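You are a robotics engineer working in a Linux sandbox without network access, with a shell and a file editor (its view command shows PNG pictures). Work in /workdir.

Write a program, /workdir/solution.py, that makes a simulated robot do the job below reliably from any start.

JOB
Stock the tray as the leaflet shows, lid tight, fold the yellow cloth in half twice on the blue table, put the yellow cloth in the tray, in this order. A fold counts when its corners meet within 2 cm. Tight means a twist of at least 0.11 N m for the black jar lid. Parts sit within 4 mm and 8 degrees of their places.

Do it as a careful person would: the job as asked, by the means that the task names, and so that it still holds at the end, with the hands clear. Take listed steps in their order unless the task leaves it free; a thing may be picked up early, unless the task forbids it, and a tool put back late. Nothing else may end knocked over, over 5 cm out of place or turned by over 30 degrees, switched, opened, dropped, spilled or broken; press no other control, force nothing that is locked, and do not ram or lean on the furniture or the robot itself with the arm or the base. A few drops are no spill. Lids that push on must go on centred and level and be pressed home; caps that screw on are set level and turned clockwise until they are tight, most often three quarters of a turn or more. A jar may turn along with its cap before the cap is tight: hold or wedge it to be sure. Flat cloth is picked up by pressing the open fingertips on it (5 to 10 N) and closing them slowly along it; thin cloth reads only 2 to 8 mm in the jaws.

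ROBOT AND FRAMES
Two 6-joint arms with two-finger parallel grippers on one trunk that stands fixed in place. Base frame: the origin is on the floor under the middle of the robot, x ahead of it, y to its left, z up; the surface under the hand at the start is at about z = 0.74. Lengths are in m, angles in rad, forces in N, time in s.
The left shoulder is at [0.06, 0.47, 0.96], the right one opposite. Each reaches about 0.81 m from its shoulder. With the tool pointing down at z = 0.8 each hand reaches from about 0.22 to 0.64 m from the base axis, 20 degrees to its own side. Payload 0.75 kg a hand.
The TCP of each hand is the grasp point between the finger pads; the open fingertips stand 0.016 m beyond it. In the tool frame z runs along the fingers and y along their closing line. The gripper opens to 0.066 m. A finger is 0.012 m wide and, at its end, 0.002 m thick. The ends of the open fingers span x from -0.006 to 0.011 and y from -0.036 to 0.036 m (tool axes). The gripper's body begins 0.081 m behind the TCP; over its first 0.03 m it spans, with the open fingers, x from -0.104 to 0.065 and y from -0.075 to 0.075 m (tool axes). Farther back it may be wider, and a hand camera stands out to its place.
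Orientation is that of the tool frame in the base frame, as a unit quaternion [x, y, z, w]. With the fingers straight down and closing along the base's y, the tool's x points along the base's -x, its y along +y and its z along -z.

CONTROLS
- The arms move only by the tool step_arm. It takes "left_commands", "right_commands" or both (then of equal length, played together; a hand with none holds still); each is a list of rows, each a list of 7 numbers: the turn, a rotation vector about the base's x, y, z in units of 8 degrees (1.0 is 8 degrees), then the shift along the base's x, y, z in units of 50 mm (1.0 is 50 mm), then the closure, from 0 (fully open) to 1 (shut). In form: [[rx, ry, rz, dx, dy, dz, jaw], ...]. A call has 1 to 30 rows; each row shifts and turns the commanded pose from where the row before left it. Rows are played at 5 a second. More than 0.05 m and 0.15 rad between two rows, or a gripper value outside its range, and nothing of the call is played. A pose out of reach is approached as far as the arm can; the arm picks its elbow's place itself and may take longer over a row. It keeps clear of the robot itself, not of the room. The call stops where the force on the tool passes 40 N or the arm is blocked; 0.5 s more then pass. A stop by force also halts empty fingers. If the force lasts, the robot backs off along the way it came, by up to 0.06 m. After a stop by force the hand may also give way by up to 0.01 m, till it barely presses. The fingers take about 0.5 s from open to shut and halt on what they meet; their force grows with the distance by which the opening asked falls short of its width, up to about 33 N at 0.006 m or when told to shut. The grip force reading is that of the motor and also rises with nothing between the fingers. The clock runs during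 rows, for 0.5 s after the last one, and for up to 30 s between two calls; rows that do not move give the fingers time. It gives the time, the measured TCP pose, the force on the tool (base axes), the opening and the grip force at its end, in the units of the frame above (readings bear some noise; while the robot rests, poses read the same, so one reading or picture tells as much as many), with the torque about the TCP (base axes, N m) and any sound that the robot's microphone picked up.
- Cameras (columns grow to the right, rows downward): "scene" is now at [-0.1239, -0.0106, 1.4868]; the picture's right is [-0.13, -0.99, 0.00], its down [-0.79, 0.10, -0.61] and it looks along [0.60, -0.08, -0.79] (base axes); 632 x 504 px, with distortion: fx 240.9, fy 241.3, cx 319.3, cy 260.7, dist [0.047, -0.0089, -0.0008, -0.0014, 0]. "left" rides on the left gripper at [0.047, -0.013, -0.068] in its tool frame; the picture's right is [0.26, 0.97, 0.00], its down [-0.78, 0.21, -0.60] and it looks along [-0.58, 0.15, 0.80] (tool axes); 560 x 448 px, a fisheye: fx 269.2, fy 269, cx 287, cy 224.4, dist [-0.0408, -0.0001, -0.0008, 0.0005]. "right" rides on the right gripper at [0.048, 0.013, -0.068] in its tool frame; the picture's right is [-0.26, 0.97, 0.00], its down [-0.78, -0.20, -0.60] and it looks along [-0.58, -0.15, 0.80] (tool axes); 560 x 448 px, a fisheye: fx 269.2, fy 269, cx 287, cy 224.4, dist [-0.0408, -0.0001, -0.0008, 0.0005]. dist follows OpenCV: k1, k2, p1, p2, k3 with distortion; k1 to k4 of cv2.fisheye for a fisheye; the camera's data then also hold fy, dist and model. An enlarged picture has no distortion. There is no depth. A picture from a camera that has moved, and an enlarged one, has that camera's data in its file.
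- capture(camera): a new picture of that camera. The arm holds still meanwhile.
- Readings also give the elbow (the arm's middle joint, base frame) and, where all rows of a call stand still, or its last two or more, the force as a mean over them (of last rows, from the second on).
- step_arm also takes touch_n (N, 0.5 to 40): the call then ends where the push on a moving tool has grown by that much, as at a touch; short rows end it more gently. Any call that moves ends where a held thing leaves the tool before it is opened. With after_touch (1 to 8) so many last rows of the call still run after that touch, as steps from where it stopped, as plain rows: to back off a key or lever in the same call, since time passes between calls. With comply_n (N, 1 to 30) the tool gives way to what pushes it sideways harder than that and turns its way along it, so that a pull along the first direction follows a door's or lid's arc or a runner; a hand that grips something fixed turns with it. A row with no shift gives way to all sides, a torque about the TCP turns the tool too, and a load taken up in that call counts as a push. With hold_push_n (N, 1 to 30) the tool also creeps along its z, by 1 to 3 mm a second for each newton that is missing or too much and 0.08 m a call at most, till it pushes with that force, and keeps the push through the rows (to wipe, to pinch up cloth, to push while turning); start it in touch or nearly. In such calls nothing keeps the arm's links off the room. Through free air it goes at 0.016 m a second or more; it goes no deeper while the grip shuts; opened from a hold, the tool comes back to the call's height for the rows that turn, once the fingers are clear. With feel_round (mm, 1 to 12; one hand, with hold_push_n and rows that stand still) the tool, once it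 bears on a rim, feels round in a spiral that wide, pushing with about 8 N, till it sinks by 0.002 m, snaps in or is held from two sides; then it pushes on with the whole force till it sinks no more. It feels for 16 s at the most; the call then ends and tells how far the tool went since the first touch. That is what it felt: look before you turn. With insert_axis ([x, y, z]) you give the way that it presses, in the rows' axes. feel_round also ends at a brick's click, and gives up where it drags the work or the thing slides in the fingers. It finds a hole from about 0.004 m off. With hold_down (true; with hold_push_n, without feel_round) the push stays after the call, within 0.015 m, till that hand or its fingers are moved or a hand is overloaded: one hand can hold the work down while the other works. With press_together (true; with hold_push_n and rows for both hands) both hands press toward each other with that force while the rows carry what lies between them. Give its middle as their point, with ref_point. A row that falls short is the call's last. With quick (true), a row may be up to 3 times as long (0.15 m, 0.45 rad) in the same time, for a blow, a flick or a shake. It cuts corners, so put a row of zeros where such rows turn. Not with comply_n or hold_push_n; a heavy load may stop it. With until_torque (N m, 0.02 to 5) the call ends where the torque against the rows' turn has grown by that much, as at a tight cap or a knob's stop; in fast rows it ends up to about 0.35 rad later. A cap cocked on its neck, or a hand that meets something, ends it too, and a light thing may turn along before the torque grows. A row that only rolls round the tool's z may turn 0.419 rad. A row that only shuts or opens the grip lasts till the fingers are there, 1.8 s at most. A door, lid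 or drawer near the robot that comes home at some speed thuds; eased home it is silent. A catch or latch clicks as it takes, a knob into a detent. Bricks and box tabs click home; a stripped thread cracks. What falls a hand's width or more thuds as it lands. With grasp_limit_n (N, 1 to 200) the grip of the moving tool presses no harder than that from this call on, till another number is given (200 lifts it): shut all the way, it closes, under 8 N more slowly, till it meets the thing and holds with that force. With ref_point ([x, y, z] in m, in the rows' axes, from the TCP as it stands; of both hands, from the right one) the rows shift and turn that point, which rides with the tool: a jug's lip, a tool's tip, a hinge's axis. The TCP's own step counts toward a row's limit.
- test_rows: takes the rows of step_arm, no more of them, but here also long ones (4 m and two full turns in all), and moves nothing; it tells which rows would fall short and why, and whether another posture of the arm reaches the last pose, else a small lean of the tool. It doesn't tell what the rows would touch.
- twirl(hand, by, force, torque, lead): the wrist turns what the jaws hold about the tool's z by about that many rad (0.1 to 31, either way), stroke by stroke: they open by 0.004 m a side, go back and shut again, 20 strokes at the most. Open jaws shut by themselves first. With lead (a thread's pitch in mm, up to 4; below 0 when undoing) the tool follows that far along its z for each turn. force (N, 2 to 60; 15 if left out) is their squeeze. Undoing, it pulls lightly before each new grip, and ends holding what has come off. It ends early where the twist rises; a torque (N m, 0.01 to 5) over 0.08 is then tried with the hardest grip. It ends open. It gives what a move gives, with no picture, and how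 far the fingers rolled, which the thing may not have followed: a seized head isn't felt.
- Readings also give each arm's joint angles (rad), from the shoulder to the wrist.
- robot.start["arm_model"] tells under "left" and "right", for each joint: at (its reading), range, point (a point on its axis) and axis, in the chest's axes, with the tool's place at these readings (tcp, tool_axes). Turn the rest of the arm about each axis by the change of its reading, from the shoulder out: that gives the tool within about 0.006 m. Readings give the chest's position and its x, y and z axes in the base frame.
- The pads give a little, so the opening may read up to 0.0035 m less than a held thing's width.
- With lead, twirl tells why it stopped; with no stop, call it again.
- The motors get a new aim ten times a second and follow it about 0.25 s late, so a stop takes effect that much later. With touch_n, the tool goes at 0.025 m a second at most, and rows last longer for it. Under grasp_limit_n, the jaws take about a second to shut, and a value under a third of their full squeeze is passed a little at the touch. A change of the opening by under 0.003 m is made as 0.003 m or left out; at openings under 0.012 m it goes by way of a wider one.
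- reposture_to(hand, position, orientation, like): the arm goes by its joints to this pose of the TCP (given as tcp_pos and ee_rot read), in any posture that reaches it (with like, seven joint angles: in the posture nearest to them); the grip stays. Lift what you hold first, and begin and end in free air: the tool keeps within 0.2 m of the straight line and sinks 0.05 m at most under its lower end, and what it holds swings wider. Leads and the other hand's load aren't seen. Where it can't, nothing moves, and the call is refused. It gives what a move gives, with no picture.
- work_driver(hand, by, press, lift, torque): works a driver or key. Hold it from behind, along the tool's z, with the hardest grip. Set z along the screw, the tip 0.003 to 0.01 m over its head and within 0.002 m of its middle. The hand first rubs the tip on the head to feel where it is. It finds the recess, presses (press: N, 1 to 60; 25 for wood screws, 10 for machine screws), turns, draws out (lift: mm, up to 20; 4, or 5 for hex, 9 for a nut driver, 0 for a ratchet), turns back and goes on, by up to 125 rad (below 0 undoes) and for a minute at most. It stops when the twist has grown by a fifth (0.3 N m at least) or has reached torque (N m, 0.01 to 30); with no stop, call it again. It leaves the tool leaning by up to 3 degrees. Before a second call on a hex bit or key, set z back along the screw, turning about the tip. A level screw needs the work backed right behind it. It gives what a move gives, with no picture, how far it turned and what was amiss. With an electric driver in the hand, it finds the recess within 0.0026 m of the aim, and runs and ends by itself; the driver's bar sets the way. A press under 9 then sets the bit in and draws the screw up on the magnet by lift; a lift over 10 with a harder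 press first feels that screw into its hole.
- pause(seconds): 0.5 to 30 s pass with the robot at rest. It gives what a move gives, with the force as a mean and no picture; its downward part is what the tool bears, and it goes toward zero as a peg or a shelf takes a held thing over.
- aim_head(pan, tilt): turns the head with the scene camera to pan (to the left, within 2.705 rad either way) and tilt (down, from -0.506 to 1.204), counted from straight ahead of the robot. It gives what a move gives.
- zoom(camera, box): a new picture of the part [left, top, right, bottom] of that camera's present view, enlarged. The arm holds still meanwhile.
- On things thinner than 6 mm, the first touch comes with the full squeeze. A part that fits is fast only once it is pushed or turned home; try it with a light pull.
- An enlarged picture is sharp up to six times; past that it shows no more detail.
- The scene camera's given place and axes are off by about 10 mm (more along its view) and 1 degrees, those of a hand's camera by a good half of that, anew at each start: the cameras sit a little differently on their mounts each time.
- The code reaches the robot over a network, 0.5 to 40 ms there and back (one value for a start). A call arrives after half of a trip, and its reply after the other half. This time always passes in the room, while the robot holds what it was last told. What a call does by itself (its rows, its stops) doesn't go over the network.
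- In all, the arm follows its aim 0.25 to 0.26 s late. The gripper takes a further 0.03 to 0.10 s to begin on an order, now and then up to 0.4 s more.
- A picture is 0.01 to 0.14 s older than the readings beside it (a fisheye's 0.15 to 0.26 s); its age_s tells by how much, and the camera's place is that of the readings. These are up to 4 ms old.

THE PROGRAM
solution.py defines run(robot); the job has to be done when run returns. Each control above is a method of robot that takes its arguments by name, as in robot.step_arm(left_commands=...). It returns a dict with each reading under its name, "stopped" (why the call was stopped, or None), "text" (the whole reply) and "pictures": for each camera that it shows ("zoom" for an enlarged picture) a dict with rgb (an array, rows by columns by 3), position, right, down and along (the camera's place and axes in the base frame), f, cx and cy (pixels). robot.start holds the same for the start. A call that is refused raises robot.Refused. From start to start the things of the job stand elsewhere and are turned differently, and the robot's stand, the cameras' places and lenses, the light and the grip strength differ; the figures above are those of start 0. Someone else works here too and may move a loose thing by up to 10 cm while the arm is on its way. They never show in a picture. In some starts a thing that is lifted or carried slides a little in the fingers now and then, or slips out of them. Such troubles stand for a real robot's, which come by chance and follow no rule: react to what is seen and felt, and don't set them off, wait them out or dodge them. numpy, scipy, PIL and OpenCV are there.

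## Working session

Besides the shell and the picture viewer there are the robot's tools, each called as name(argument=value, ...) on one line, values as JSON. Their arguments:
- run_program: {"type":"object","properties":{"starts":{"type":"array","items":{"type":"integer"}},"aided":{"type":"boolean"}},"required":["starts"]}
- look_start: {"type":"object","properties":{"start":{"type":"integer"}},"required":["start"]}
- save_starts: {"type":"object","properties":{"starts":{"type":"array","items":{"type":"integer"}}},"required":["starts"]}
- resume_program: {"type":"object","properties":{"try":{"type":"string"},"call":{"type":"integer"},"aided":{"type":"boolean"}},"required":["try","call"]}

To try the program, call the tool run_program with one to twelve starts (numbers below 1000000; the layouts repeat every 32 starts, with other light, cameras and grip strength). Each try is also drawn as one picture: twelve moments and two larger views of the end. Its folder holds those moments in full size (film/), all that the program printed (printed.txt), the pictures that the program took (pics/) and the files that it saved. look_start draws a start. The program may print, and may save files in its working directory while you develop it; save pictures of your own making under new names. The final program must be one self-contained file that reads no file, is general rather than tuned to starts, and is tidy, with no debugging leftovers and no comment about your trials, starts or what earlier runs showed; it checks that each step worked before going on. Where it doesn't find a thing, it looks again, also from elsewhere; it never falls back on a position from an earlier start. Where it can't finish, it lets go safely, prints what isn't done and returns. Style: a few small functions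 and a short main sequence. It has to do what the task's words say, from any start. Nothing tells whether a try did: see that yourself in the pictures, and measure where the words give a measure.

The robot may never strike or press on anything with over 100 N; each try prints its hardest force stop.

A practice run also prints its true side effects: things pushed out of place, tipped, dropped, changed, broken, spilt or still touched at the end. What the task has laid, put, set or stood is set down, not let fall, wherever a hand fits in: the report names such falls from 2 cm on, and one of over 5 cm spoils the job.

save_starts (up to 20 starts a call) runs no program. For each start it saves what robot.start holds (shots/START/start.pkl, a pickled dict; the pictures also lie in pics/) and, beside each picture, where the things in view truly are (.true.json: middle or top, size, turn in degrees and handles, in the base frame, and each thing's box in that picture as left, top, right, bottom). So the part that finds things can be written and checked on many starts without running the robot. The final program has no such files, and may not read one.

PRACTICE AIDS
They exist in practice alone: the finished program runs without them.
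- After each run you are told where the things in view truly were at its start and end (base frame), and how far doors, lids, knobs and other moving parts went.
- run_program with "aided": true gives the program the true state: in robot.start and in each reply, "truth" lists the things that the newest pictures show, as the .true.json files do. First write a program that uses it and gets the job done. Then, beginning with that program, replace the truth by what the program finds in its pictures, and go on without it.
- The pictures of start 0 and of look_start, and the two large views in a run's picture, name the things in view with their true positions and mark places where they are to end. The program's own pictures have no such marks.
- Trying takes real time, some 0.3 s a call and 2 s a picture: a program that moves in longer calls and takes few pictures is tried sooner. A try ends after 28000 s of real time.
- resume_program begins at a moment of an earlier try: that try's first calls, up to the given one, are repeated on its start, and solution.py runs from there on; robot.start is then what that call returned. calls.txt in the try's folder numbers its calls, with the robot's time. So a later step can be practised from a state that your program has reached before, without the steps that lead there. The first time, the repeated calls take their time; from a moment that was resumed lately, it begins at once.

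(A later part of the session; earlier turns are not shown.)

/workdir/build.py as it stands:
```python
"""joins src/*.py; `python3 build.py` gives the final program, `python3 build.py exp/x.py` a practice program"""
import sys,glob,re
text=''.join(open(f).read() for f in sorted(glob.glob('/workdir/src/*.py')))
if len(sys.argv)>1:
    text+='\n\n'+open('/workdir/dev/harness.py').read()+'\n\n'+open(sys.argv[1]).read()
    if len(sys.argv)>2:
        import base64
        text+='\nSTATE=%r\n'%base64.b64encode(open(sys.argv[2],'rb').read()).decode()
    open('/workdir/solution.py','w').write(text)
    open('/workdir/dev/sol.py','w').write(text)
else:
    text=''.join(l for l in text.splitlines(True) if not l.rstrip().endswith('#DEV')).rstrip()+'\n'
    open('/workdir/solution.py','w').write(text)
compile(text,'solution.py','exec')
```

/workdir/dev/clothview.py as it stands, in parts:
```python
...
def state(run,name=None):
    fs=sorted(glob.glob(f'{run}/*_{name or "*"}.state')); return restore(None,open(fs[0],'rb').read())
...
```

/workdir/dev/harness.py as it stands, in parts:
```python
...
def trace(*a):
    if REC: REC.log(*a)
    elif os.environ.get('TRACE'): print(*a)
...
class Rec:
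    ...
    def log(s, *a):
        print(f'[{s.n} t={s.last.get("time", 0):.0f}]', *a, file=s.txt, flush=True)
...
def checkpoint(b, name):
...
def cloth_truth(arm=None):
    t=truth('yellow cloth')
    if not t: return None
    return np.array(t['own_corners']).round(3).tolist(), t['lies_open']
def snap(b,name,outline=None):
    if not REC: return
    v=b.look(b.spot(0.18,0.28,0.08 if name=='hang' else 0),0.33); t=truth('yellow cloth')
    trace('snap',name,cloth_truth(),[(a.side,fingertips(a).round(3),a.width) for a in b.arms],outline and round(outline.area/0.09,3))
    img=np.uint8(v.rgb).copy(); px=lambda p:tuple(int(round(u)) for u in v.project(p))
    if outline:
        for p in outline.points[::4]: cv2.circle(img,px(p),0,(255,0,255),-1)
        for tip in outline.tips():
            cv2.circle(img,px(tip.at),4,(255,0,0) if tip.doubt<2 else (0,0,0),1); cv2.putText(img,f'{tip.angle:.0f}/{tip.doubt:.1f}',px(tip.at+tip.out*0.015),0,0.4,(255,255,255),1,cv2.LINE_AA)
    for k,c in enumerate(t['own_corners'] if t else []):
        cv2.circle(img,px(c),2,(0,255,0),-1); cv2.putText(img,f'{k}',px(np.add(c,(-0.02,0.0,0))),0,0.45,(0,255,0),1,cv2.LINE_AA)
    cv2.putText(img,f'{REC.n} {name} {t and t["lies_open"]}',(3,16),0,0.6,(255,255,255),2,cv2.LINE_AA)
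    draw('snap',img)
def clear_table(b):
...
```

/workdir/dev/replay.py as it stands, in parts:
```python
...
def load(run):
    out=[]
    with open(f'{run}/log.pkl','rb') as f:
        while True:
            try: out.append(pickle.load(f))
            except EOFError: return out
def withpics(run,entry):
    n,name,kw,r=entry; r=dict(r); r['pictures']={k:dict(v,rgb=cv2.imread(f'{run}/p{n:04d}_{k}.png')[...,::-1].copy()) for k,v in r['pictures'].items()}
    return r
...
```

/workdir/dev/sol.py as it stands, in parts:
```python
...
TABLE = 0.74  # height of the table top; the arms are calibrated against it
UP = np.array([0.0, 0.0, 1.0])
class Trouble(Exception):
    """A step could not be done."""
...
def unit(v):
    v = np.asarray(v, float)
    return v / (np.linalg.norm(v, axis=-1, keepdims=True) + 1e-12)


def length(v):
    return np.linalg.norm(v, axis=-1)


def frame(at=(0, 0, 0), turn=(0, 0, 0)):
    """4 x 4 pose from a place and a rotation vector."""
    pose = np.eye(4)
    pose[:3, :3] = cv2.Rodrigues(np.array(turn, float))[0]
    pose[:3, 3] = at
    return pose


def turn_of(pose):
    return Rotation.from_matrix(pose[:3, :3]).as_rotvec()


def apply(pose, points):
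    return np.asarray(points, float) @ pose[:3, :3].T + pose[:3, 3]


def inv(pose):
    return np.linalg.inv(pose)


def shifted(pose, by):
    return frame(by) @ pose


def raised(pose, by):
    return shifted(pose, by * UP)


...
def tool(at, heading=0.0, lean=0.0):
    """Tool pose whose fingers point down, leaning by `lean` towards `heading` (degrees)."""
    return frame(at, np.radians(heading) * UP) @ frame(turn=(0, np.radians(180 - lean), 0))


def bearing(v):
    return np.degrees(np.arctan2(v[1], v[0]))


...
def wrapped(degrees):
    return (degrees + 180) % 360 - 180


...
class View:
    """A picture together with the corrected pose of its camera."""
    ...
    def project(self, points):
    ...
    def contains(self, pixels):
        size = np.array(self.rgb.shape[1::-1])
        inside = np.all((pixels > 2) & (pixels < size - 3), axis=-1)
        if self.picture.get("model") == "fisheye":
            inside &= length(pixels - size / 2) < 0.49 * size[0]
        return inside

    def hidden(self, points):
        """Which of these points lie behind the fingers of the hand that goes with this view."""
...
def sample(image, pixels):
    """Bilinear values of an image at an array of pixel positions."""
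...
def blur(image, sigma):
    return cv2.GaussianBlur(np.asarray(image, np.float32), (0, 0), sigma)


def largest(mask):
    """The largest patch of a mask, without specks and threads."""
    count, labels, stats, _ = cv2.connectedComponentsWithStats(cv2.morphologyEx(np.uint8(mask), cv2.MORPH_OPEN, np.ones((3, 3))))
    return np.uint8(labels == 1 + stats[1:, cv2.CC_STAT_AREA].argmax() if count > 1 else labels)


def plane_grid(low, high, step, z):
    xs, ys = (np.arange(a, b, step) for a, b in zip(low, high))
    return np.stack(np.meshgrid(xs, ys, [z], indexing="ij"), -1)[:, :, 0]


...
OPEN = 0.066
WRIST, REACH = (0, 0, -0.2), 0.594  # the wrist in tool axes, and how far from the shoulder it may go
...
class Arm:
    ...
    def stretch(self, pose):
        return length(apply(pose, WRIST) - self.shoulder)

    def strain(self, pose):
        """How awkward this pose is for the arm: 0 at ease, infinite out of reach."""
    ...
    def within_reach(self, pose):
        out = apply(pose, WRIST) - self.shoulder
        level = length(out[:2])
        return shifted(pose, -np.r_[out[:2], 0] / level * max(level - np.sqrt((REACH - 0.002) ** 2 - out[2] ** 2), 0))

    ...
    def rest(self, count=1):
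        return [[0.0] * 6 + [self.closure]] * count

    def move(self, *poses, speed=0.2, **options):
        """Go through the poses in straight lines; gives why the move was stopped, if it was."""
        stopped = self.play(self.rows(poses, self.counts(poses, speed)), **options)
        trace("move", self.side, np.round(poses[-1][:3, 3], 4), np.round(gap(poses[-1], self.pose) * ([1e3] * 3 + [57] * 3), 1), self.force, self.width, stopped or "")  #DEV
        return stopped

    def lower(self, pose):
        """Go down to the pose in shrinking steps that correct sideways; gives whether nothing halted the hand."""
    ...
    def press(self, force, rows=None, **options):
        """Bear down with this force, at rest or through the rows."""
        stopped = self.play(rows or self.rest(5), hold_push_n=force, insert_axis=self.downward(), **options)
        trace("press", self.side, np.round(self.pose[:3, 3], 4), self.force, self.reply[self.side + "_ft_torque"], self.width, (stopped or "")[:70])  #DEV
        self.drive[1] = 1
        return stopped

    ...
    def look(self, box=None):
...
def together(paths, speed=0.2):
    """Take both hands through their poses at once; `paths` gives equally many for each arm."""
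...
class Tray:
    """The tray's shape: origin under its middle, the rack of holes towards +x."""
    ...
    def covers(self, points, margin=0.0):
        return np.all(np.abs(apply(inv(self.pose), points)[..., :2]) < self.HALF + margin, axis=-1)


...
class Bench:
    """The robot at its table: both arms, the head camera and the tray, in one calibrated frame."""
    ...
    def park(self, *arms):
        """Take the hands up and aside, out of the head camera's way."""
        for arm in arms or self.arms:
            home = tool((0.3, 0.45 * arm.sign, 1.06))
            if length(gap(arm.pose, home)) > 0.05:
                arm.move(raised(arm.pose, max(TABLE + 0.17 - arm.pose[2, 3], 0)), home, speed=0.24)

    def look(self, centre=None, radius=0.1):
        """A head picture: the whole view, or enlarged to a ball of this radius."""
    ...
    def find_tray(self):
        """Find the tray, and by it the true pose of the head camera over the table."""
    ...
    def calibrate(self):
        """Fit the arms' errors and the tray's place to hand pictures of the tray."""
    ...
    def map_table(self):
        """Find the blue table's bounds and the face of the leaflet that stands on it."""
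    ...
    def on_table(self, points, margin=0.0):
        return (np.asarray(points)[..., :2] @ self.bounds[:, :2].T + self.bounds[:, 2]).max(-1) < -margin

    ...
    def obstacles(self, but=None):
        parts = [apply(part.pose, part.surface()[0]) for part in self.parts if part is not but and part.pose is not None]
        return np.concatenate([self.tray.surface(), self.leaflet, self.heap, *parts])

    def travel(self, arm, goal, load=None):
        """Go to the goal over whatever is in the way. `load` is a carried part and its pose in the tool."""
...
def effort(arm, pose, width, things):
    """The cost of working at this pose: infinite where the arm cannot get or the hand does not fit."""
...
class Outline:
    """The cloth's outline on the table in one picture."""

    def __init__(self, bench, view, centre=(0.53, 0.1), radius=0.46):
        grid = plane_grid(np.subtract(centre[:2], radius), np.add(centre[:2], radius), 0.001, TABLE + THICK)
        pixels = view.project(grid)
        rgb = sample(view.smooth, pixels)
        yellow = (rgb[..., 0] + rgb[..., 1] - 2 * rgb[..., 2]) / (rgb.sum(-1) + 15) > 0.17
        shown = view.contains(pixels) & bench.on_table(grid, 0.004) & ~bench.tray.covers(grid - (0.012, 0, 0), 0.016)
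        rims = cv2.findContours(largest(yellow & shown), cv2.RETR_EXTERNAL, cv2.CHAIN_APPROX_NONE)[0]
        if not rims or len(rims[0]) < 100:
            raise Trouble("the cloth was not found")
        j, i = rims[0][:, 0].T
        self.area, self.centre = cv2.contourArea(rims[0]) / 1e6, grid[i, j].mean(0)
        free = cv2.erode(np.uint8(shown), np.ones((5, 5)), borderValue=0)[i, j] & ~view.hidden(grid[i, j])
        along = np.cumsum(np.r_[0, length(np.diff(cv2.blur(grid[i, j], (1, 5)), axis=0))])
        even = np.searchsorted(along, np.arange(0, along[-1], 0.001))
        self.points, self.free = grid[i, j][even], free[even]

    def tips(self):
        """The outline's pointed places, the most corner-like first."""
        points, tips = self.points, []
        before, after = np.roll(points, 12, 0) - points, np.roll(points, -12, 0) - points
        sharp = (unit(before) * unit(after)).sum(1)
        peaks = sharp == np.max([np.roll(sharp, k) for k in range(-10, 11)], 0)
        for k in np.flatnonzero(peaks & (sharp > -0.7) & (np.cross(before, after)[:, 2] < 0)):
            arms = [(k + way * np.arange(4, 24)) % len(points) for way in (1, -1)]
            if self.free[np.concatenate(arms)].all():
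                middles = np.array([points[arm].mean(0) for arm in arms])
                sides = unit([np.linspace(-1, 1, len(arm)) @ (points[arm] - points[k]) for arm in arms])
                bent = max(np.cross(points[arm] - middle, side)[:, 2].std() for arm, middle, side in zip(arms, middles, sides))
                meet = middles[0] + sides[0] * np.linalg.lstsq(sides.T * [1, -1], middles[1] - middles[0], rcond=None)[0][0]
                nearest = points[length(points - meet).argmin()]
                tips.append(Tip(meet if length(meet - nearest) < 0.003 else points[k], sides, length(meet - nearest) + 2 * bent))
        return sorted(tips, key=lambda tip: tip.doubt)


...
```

View /tmp/m.png

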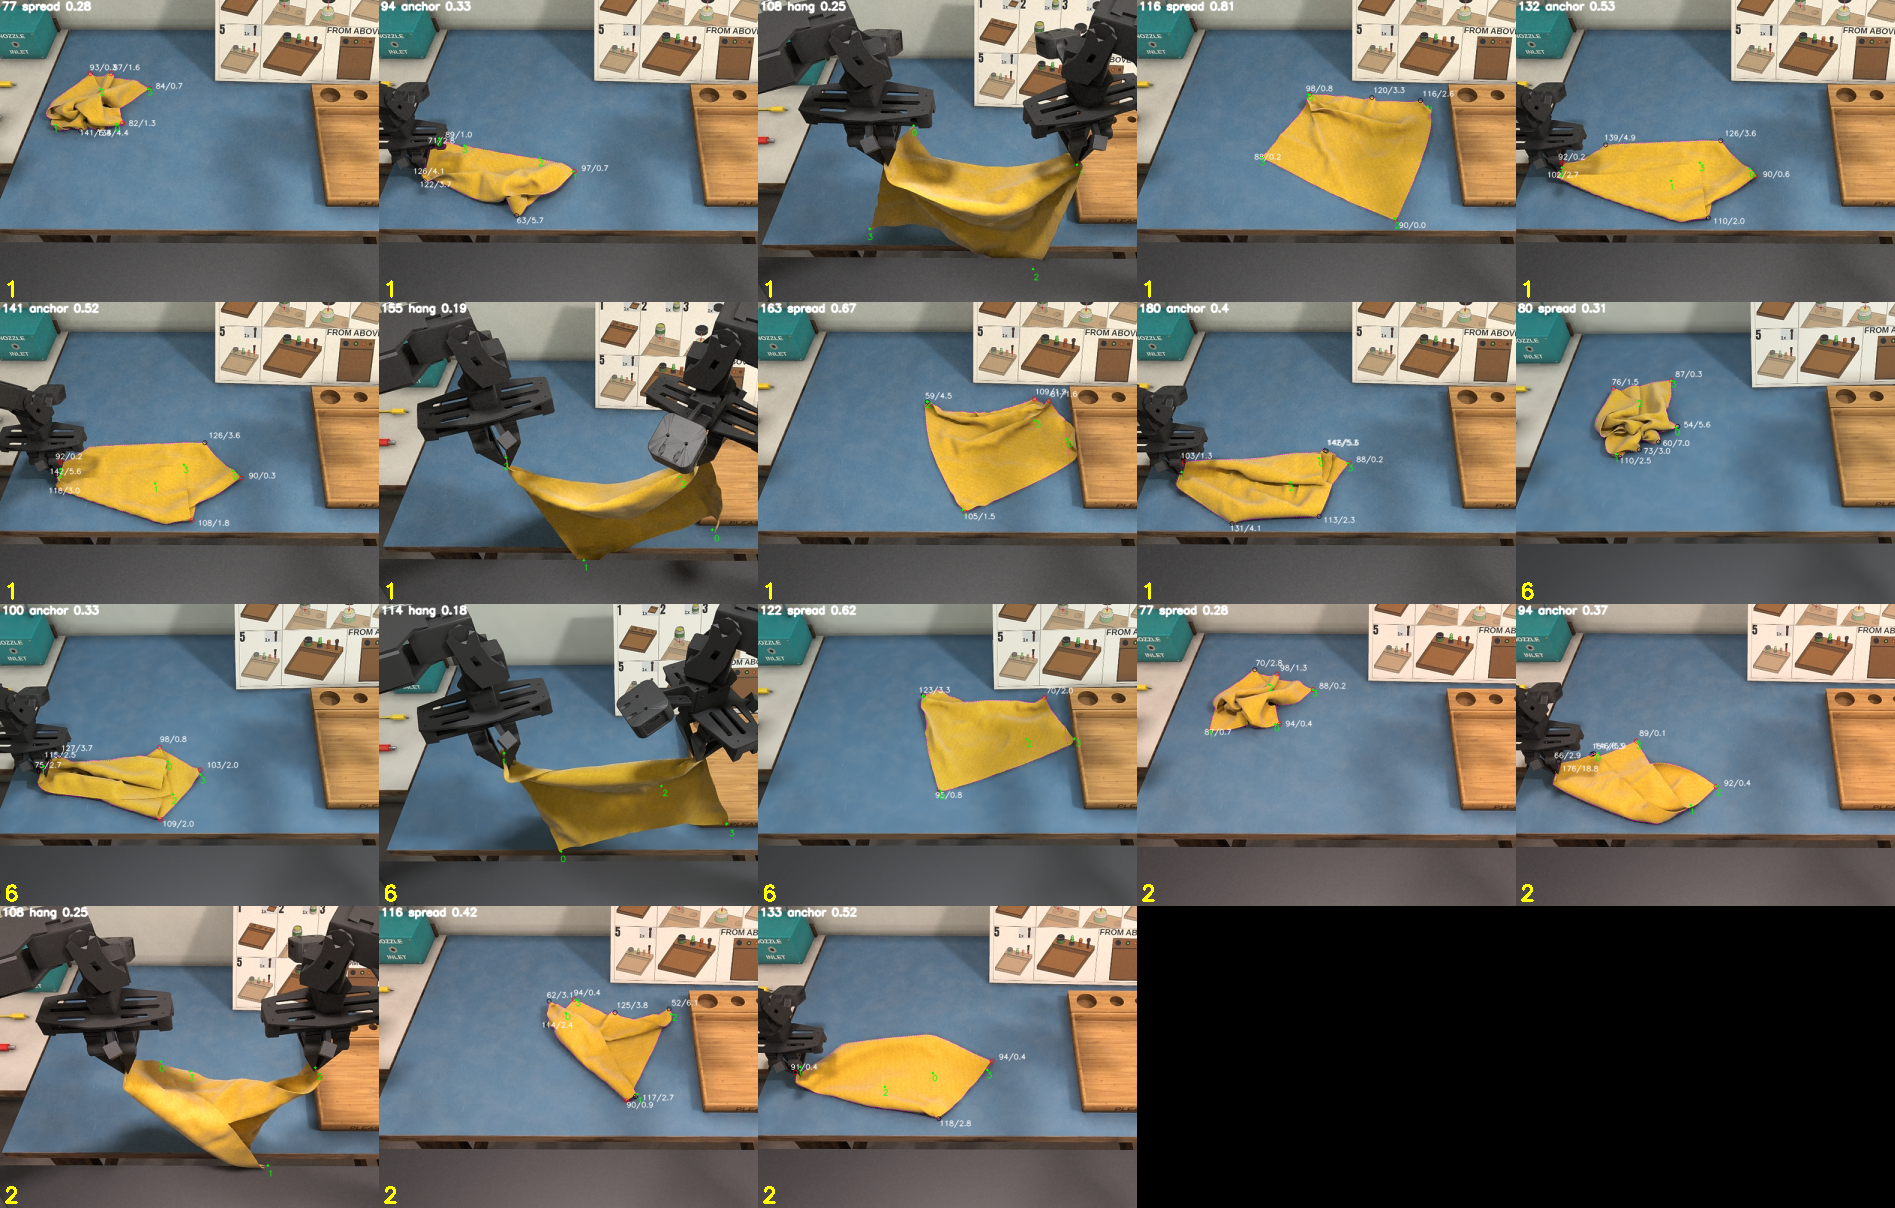

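```bash
cd /workdir && cat > src/80_cloth.py <<'E'
# ---------------------------------------------------------------- seeing the cloth

SIDE, THICK = 0.32, 0.002  # of the square cloth


class Spot:
    """A place on the cloth's rim and the way out of the cloth there; a pointed one has two sides."""

    def __init__(self, at, out, sides=None, doubt=0.0):
        self.at, self.out, self.sides = at, out, sides
        self.doubt = doubt  # under 1.5 for a true corner lying flat

    def beside(self, side, far):
        out = unit(np.cross(side, UP))
        return Spot(self.at + far * side, out * np.sign(out @ self.out), doubt=self.doubt + 1)

    def skew(self, way):
        """By how many degrees the nearer of its sides misses this direction."""
        return 45 if self.sides is None else np.degrees(np.arccos(min((self.sides @ unit(way)).max(), 1)))


class Outline:
    """The cloth's outline on the table in one picture."""

    def __init__(self, bench, view, centre=(0.53, 0.1), radius=0.46, height=THICK):
        grid = plane_grid(np.subtract(centre[:2], radius), np.add(centre[:2], radius), 0.001, TABLE + height)
        pixels = view.project(grid)
        rgb = sample(view.smooth, pixels)
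        yellow = (rgb[..., 0] + rgb[..., 1] - 2 * rgb[..., 2]) / (rgb.sum(-1) + 15) > 0.17
        shown = view.contains(pixels) & bench.on_table(grid, 0.002) & ~bench.tray.covers(grid - (0.012, 0, 0), 0.014)
        rims = cv2.findContours(largest(yellow & shown), cv2.RETR_EXTERNAL, cv2.CHAIN_APPROX_NONE)[0]
        if not rims or len(rims[0]) < 100:
            raise Trouble("the cloth was not found")
        j, i = rims[0][:, 0].T
        self.share, self.centre = cv2.contourArea(rims[0]) / 1e6 / SIDE ** 2, grid[i, j].mean(0)
        free = cv2.erode(np.uint8(shown), np.ones((5, 5)), borderValue=0)[i, j] & ~view.hidden(grid[i, j])
        along = np.cumsum(np.r_[0, length(np.diff(cv2.blur(grid[i, j], (1, 5)), axis=0))])
        even = np.searchsorted(along, np.arange(0, along[-1], 0.001))
        self.points, self.free = grid[i, j][even], free[even]

    def tips(self):
        """The outline's pointed places, the most corner-like first."""
        points, tips = self.points, []
        before, after = np.roll(points, 12, 0) - points, np.roll(points, -12, 0) - points
        sharp = (unit(before) * unit(after)).sum(1)
        peaks = sharp == np.max([np.roll(sharp, k) for k in range(-10, 11)], 0)
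        for k in np.flatnonzero(peaks & (sharp > -0.7) & (np.cross(before, after)[:, 2] < 0)):
            arms = [(k + way * np.arange(4, 24)) % len(points) for way in (1, -1)]
            if self.free[np.concatenate(arms)].all():
                middles = np.array([points[arm].mean(0) for arm in arms])
                sides = unit([np.linspace(-1, 1, len(arm)) @ (points[arm] - points[k]) for arm in arms])
                bent = max(np.cross(points[arm] - middle, side)[:, 2].std() for arm, middle, side in zip(arms, middles, sides))
                meet = middles[0] + sides[0] * np.linalg.lstsq(sides.T * [1, -1], middles[1] - middles[0], rcond=None)[0][0]
                blunt, angle = length(points - meet).min(), np.degrees(np.arccos(np.clip(sides[0] @ sides[1], -1, 1)))
                doubt = max(blunt + 2 * bent - 0.003, 0) / 0.002 + abs(angle - 90) / 10
                tips.append(Spot(meet if blunt < 0.003 else points[k], -unit(sides.sum(0)), sides, doubt))
        return sorted(tips, key=lambda tip: tip.doubt)

    def nearest(self, spot):
        """The spot as this outline shows it; None if it is not here."""
        if spot.sides is not None:
            return next((tip for tip in self.tips() if length(tip.at - spot.at) < 0.014), None)
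        at = self.points[length(self.points - spot.at).argmin()]
        return Spot(at, spot.out) if length(at - spot.at) < 0.014 else None

    def box(self, desk):
        """Pose and size of the smallest rectangle round the outline, its axes nearest to the table's."""
        angle = cv2.minAreaRect(np.float32(self.points[:, :2]))[2] - bearing(desk[:3, 0])
        turn = frame(turn=turn_of(desk) + np.radians(wrapped(4 * angle) / 4) * UP)
        local = apply(inv(turn), self.points)
        return turn @ frame((local.min(0) + local.max(0)) / 2), np.ptp(local, axis=0)[:2]


def see_cloth(bench):
    return Outline(bench, bench.look(bench.spot(0.2, 0.3), 0.33))


E
cat > src/85_handling.py <<'E'
# ---------------------------------------------------------------- handling the cloth

TIPS = np.array([0.002, 0, 0.016])  # the fingertips in tool axes
PINCHES = {1: (0.04, 0.032), 2: (0.048, 0.04), 4: (0.062, 0.054)}  # by layers: the opening, and how much is on the cloth
BITE = PINCHES[1][1]


def fingertips(arm):
    return apply(arm.pose, TIPS)


def level(point, height=0.0):
    return np.r_[point[:2], TABLE + height]


def reaching(arm, point, turn):
    """Tool pose with this turn and the fingertips at the point, tilted outward as far as the reach needs."""
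    axis = unit(np.cross(point - arm.shoulder, UP))
    poses = [frame(point, np.radians(tilt) * axis) @ frame(turn=turn) @ frame(-TIPS) for tilt in range(0, 75, 3)]
    return next((pose for pose in poses if arm.stretch(pose) < REACH - 0.018), poses[-1])


def upright(arm, turn=0.0):
    """The hand's turn when it is set straight down by the shortest way, and then turned by some degrees."""
    pose = arm.pose
    axis = unit(np.cross(pose[:3, 2], -UP)) * np.arccos(min(-pose[2, 2], 1))
    return turn_of(frame(turn=np.radians(turn) * UP) @ frame(turn=axis) @ pose)


def guide(paths, turns, speed=0.2):
    """Take the fingertips of one or both hands through these points."""
    return together({arm: [reaching(arm, point, turns[arm]) for point in points] for arm, points in paths.items()}, speed)


def pinch_pose(bench, arm, spot, layers=1):
    """Cost and tool pose of the best way to close the fingers over the rim, the outer one on the table."""
    (span, bite), things, best = PINCHES[layers], bench.obstacles(), (np.inf, None)
    rise = THICK * (layers - 1)
    centre = frame(level(spot.at - (bite - span / 2) * spot.out, rise / 2), rise / span * np.cross(UP, spot.out))
    for lean in (0, 10, 20, -10, -20, 28, 36):
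        for skew in (0, -12, 12, -24, 24, -36, 36):
            for side in (90, -90) if (abs(lean) + abs(skew)) / 12 < best[0] else ():
                heading = bearing(spot.out) + side + skew
                pose = centre @ tool((0, 0, 0), heading, lean) @ frame(-TIPS)
                roll = abs(wrapped(heading - bearing(spot.at - arm.shoulder))) / 90
                best = min(best, (effort(arm, pose, span, things) + (abs(lean) + abs(skew)) / 12 + roll, pose),
                           key=lambda b: b[0])
    return best


def pinch(bench, arm, spot, layers=1):
    """Pinch the cloth up at a spot, if the hand's camera finds that too; gives where the inner finger was set."""
    pose = pinch_pose(bench, arm, spot, layers)[1]
    if pose is None:
        return None
    arm.closure = 1 - PINCHES[layers][0] / OPEN
    bench.travel(arm, arm.within_reach(raised(pose, 0.09)))
    seen = Outline(bench, arm.look(), spot.at, 0.1, THICK * layers).nearest(spot)
    trace("spot", arm.side, spot.at, round(spot.doubt, 1), seen and (np.round((seen.at - spot.at) * 1000), round(seen.doubt, 1)))  #DEV
    if seen is None:
        return None
    pose = shifted(pose, (seen.at - spot.at) * [1, 1, 0])
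    arm.move(raised(pose, 0.03))
    arm.lower(raised(pose, 0.005))
    arm.press(7)
    inner = fingertips(arm) - arm.pose[:3, 1] * np.sign(arm.pose[:3, 1] @ spot.out) * arm.width / 2
    closing = [[0.0] * 6 + [float(c)] for c in np.linspace(arm.closure, 1, 8)[1:]]
    arm.closure = 1.0
    arm.press(7, closing + arm.rest(3))
    arm.move(raised(pose, 0.02), speed=0.1)
    if layers > 1: arm.look()  #DEV
    trace("pinch", arm.side, seen.at, round(bearing(spot.out)), np.round(pose[:3, 2], 2), "width", arm.width, "inner", inner, "tips", fingertips(arm), "truth", cloth_truth(arm))  #DEV
    return inner if holding(arm) else None


def holding(*arms):
    return all(arm.closure == 1 and arm.width > 0.0005 for arm in arms)


def release(*arms):
    for arm in arms:
        arm.closure = 1 - 0.035 / OPEN
    together({arm: [arm.pose] * 3 + [arm.within_reach(raised(arm.pose, up)) for up in (0.04, 0.1)] for arm in arms}, 0.12)


def shake_out(bench, outline, skip):
    """Lift the cloth by a tip with the left hand, let it hang, and draw it out on the table towards the right."""
    arm = bench.left
    tips = sorted(outline.tips(), key=lambda tip: tip.doubt + pinch_pose(bench, arm, tip)[0] / 3)
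    for tip in (tips[skip:] + tips[:skip])[:5]:
        if pinch(bench, arm, tip) is not None:
            turn = min((upright(arm, wrapped(way - bearing(tip.out))) for way in (-90, 90)),
                       key=lambda turn: arm.strain(reaching(arm, bench.spot(0.14, 0.1, 0.02), turn)))
            guide({arm: [level((tip.at + outline.centre) / 2, 0.25)]}, {arm: upright(arm)})
            way = [(0.57, 0.48), (0.54, 0.44), (0.44, 0.39), (0.26, 0.23), (0.09, 0.03), (0.07, 0.01)]
            guide({arm: [bench.spot(0.15, y, z) for y, z in way]}, {arm: turn}, 0.17)
            break
    release(arm)


def best_pair(bench, outline):
    """Cost and spots of the best places for the two hands, if any: neighbouring corners before all others."""
    tips, pairs = [tip for tip in outline.tips() if tip.doubt < 4], []
    for left in tips:
        for right in tips:
            chord = left.at - right.at
            if length(chord) > 0.24 and abs(bearing(chord) - 90) < 80:
                # between opposite corners the other two would hang one on the other
                for spot in [left] if length(chord) < 0.37 else [left.beside(side, 0.09) for side in left.sides]:
                    far = np.cross(chord, outline.centre - right.at)[2] > 0
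                    cost = (spot.doubt + 1.5 * right.doubt + abs(length(spot.at - right.at) - SIDE) / 0.04 + far
                            + (spot.skew(-chord) + right.skew(chord)) / 30)
                    pairs.append((cost, spot, right))
    best = (np.inf, None, None)
    for cost, *spots in sorted(pairs, key=lambda pair: pair[0]):
        if cost < best[0]:
            cost += sum(pinch_pose(bench, arm, spot)[0] for arm, spot in zip(bench.arms, spots)) / 5
            best = min(best, (cost, *spots), key=lambda b: b[0])
    return best


def lay_out(bench, spots):
    """Take the cloth up at two spots, stretch it, let it hang and draw it over the table's near edge onto the table.

    Gives the hands' turns, or None if a hand got no hold.
    """
    inner = []
    for arm, spot in zip(bench.arms, spots):
        inner.append(pinch(bench, arm, spot))
        if inner[-1] is None:
            return None
        if arm is bench.left:
            guide({arm: [level(inner[0] + 0.02 * unit(spots[1].at - spot.at), 0.02)]}, {arm: turn_of(arm.pose)})
    chord = spots[0].at - spots[1].at
    edge = max(spots[0].skew(-chord), spots[1].skew(chord)) < 20 and max(spot.doubt for spot in spots) < 1.5
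    apart = max(length(inner[0] - inner[1]), (SIDE - 1.5 * BITE) * edge)
    middle = max(0.055 + apart / 2, 0.04 - bench.spot(0, 0)[1])
    turns = {arm: upright(arm, wrapped(bearing(bench.desk[:3, 1]) - bearing(chord))) for arm in bench.arms}
    trace("lay", edge, apart, middle)  #DEV
    guide({arm: [level(fingertips(arm), 0.16)] for arm in bench.arms}, {arm: upright(arm) for arm in bench.arms})
    way = [(0.1, 0.35), (-0.03, 0.33), (-0.03, 0.25), (0.1, 0.21), (0.25, 0.09), (0.315, 0.06)]
    for part, speed in ((way[:2], 0.2), (way[2:], 0.12)):
        guide({arm: [bench.spot(x, middle + arm.sign * apart / 2, z) for x, z in part] for arm in bench.arms}, turns, speed)
        snap(bench, "lay")  #DEV
    return turns


def trailing_corners(bench):
    """The two free corners, left and right, if the cloth lies flat and square behind the hands."""
    tips = [tip for tip in see_cloth(bench).tips() if tip.doubt < 1.5]
    hands = [level(fingertips(arm)) for arm in bench.arms]
    back = unit(np.cross(UP, hands[0] - hands[1]))
    corners = []
    for hand in hands:
        near = [tip for tip in tips if length(tip.at - hand - 0.28 * back) < 0.055 and tip.skew(-back) < 12]
        corners += near[:1]
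    trace("trailing", [(t.at, round(t.doubt, 1), round(t.skew(-back))) for t in tips], len(corners))  #DEV
    if len(corners) == 2 and abs(length(corners[0].at - corners[1].at) - SIDE) < 0.012 and holding(*bench.arms):
        return corners
    return None


def first_fold(bench):
    """Open the cloth out until it is held by one edge and lies flat, and bring that edge onto the other."""
    best, stale = 0, 0
    for _ in range(10):
        bench.park()
        outline = see_cloth(bench)
        snap(bench, "spread", outline)  #DEV
        best, stale = max(best, outline.share), (stale + 1) * (outline.share < best + 0.03)
        cost, *spots = best_pair(bench, outline)
        trace("pair", round(cost, 1), [s and s.at for s in spots], stale)  #DEV
        if cost > 10 or stale > 2:
            shake_out(bench, outline, stale % 3)
            best = 0
            continue
        turns = lay_out(bench, spots)
        near = np.cross(spots[0].at - spots[1].at, outline.centre - spots[1].at)[2] < 0
        corners = turns and near and trailing_corners(bench)
        if corners:
            ends = {arm: level(corner.at - BITE * corner.out, 0.008) for arm, corner in zip(bench.arms, corners)}
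            guide({arm: [level(0.75 * fingertips(arm) + 0.25 * end, 0.09), level(0.5 * (fingertips(arm) + end), 0.12),
                         level(0.15 * fingertips(arm) + 0.85 * end, 0.05), end] for arm, end in ends.items()}, turns, 0.1)
            snap(bench, "fold1 held")  #DEV
        elif turns:
            guide({arm: [level(fingertips(arm) + 0.015 * bench.desk[:3, 0], 0.03)] for arm in bench.arms}, turns)
        release(*bench.arms)
        if corners:
            return
    raise Trouble("the cloth could not be spread out")


def second_fold(bench):
    arm = bench.left
    bench.park()
    outline = see_cloth(bench)
    snap(bench, "fold1", outline)  #DEV
    box, size = outline.box(bench.desk)
    trace("box", box[:3, 3], bearing(box[:3, 0]), size, outline.share)  #DEV
    left, right = (apply(box, (-0.005, way * size[1] / 2, 0)) for way in (1, -1))
    inner = pinch(bench, arm, Spot(left, box[:3, 1]), 2)
    if inner is None:
        raise Trouble("no hold")
    end, turn = right + (left - inner) * [1, 1, 0], {arm: upright(arm)}
    guide({arm: [level(inner + part * (end - inner), z) for part, z in ((0.15, 0.055), (0.5, 0.115), (0.85, 0.06), (1, 0.014))]},
          turn, 0.1)
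    snap(bench, "fold2 held")  #DEV
    release(arm)


def stow(bench):
    arm = bench.right
    bench.park()
    outline = see_cloth(bench)
    snap(bench, "fold2", outline)  #DEV
    box, size = outline.box(bench.desk)
    trace("box", box[:3, 3], bearing(box[:3, 0]), size, outline.share)  #DEV
    inner = pinch(bench, arm, Spot(apply(box, (-0.02, -size[1] / 2, 0)), -box[:3, 1]), 4)
    if inner is None:
        raise Trouble("no hold")
    turn = {arm: upright(arm, wrapped(bearing(bench.tray.pose[:3, 0]) - bearing(box[:3, 0])))}
    well = bench.tray.pose @ frame((*Tray.WELL, Tray.FLOOR))
    guide({arm: [level(inner + 0.04 * box[:3, 1], 0.1), level(inner + 0.04 * box[:3, 1], 0.19), apply(well, (-0.02, 0.07, 0.18))]}, turn, 0.12)
    snap(bench, "hang")  #DEV
    guide({arm: [apply(well, (-0.02, y, z)) for y, z in ((0.07, 0.13), (0.02, 0.08), (-0.035, 0.015))]}, turn, 0.08)
    release(arm)


E
python3 - <<'E'
p='/workdir/dev/harness.py'; s=open(p).read()
s=s.replace("outline and round(outline.area/0.09,3)","outline and round(outline.share,3)").replace("f'{tip.angle:.0f}/{tip.doubt:.1f}'","f'{tip.doubt:.1f}'").replace("tip.doubt<2","tip.doubt<1.5")
s=s.replace("b.spot(0.18,0.28,0.08 if name=='hang' else 0),0.33)","b.spot(0.18,0.28 if name=='spread' else 0.1,0.08 if name in('hang','lay') else 0),0.3 if name in('spread','lay') else 0.22)")
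open(p,'w').write(s)
E
cat > exp/cloth2.py <<'E'
def run(robot):
    robot=Rec(robot); b=Bench(robot)
    b.park(); b.find_tray(); b.calibrate(); b.map_table(); clear_table(b); b.park()
    checkpoint(b,'clear')
    try:
        first_fold(b); checkpoint(b,'fold1'); second_fold(b); checkpoint(b,'fold2'); stow(b); b.park(); snap(b,'end')
    except Trouble as e: print(e)
E
python3 build.py exp/cloth2.py && cat > dev/t.py <<'E'
from clothview import *
import time
for s,n in ((0,116),(0,164),(10,79),(10,138),(6,122)):
    run=f'runs/014_start{s}'; b=state(run,'clear'); log=load(run)
    e=log[n-1]; v=View(withpics(run,e)['pictures']['zoom'],b.correction)
    t=time.time(); o=Outline(b,v); c,l,r=best_pair(b,o); print(s,n,round(o.share,2),c,l and (l.at,l.doubt),r and (r.at,r.doubt),time.time()-t,o.box(b.desk)[1])
p=pinch_pose(b,b.right,Spot(np.array([0.35,-0.1,0.742]),np.array([0,-1.,0])),4); print(p); print([apply(p[1],TIPS+(0,y,0)) for y in(-.031,.031)])
E
python3 dev/t.py
```

```text
0 116 0.82 0.8358487318904413 (array([0.4052, 0.2447, 0.742 ]), np.float64(0.09994189512992477)) (array([ 0.2612, -0.0412,  0.742 ]), np.float64(0.07431250150002171)) 0.30403637886047363 [0.3193 0.3212]
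0 164 0.72 3.5357911776054953 (array([0.5702, 0.1982, 0.742 ]), np.float64(2.249453618881635)) (array([0.2681, 0.0828, 0.742 ]), np.float64(0.007235453708526051)) 0.16840815544128418 [0.3222 0.3119]
10 79 0.29 inf None None 0.12862896919250488 [0.214  0.2008]
10 138 0.88 1.0873933072359923 (array([0.3254, 0.2185, 0.742 ]), np.float64(0.0821983589493172)) (array([ 0.2687, -0.0943,  0.742 ]), np.float64(0.046612027856956215)) 0.1658785343170166 [0.3237 0.3182]
6 122 0.63 7.468150299932543 (array([0.6132, 0.1874, 0.742 ]), np.float64(3.3852748013843312)) (array([0.337 , 0.1271, 0.742 ]), np.float64(0.8198741982402424)) 0.19820761680603027 [0.2902 0.3136]
(np.float64(1.217442783572873), array([[-1.    ,  0.    ,  0.    ,  0.352 ],
       [ 0.    ,  0.9953,  0.0966, -0.0785],
       [-0.    ,  0.0966, -0.9953,  0.7589],
       [ 0.    ,  0.    ,  0.    ,  1.    ]]))
[array([ 0.35  , -0.1079,  0.74  ]), array([ 0.35  , -0.0461,  0.746 ])]
```

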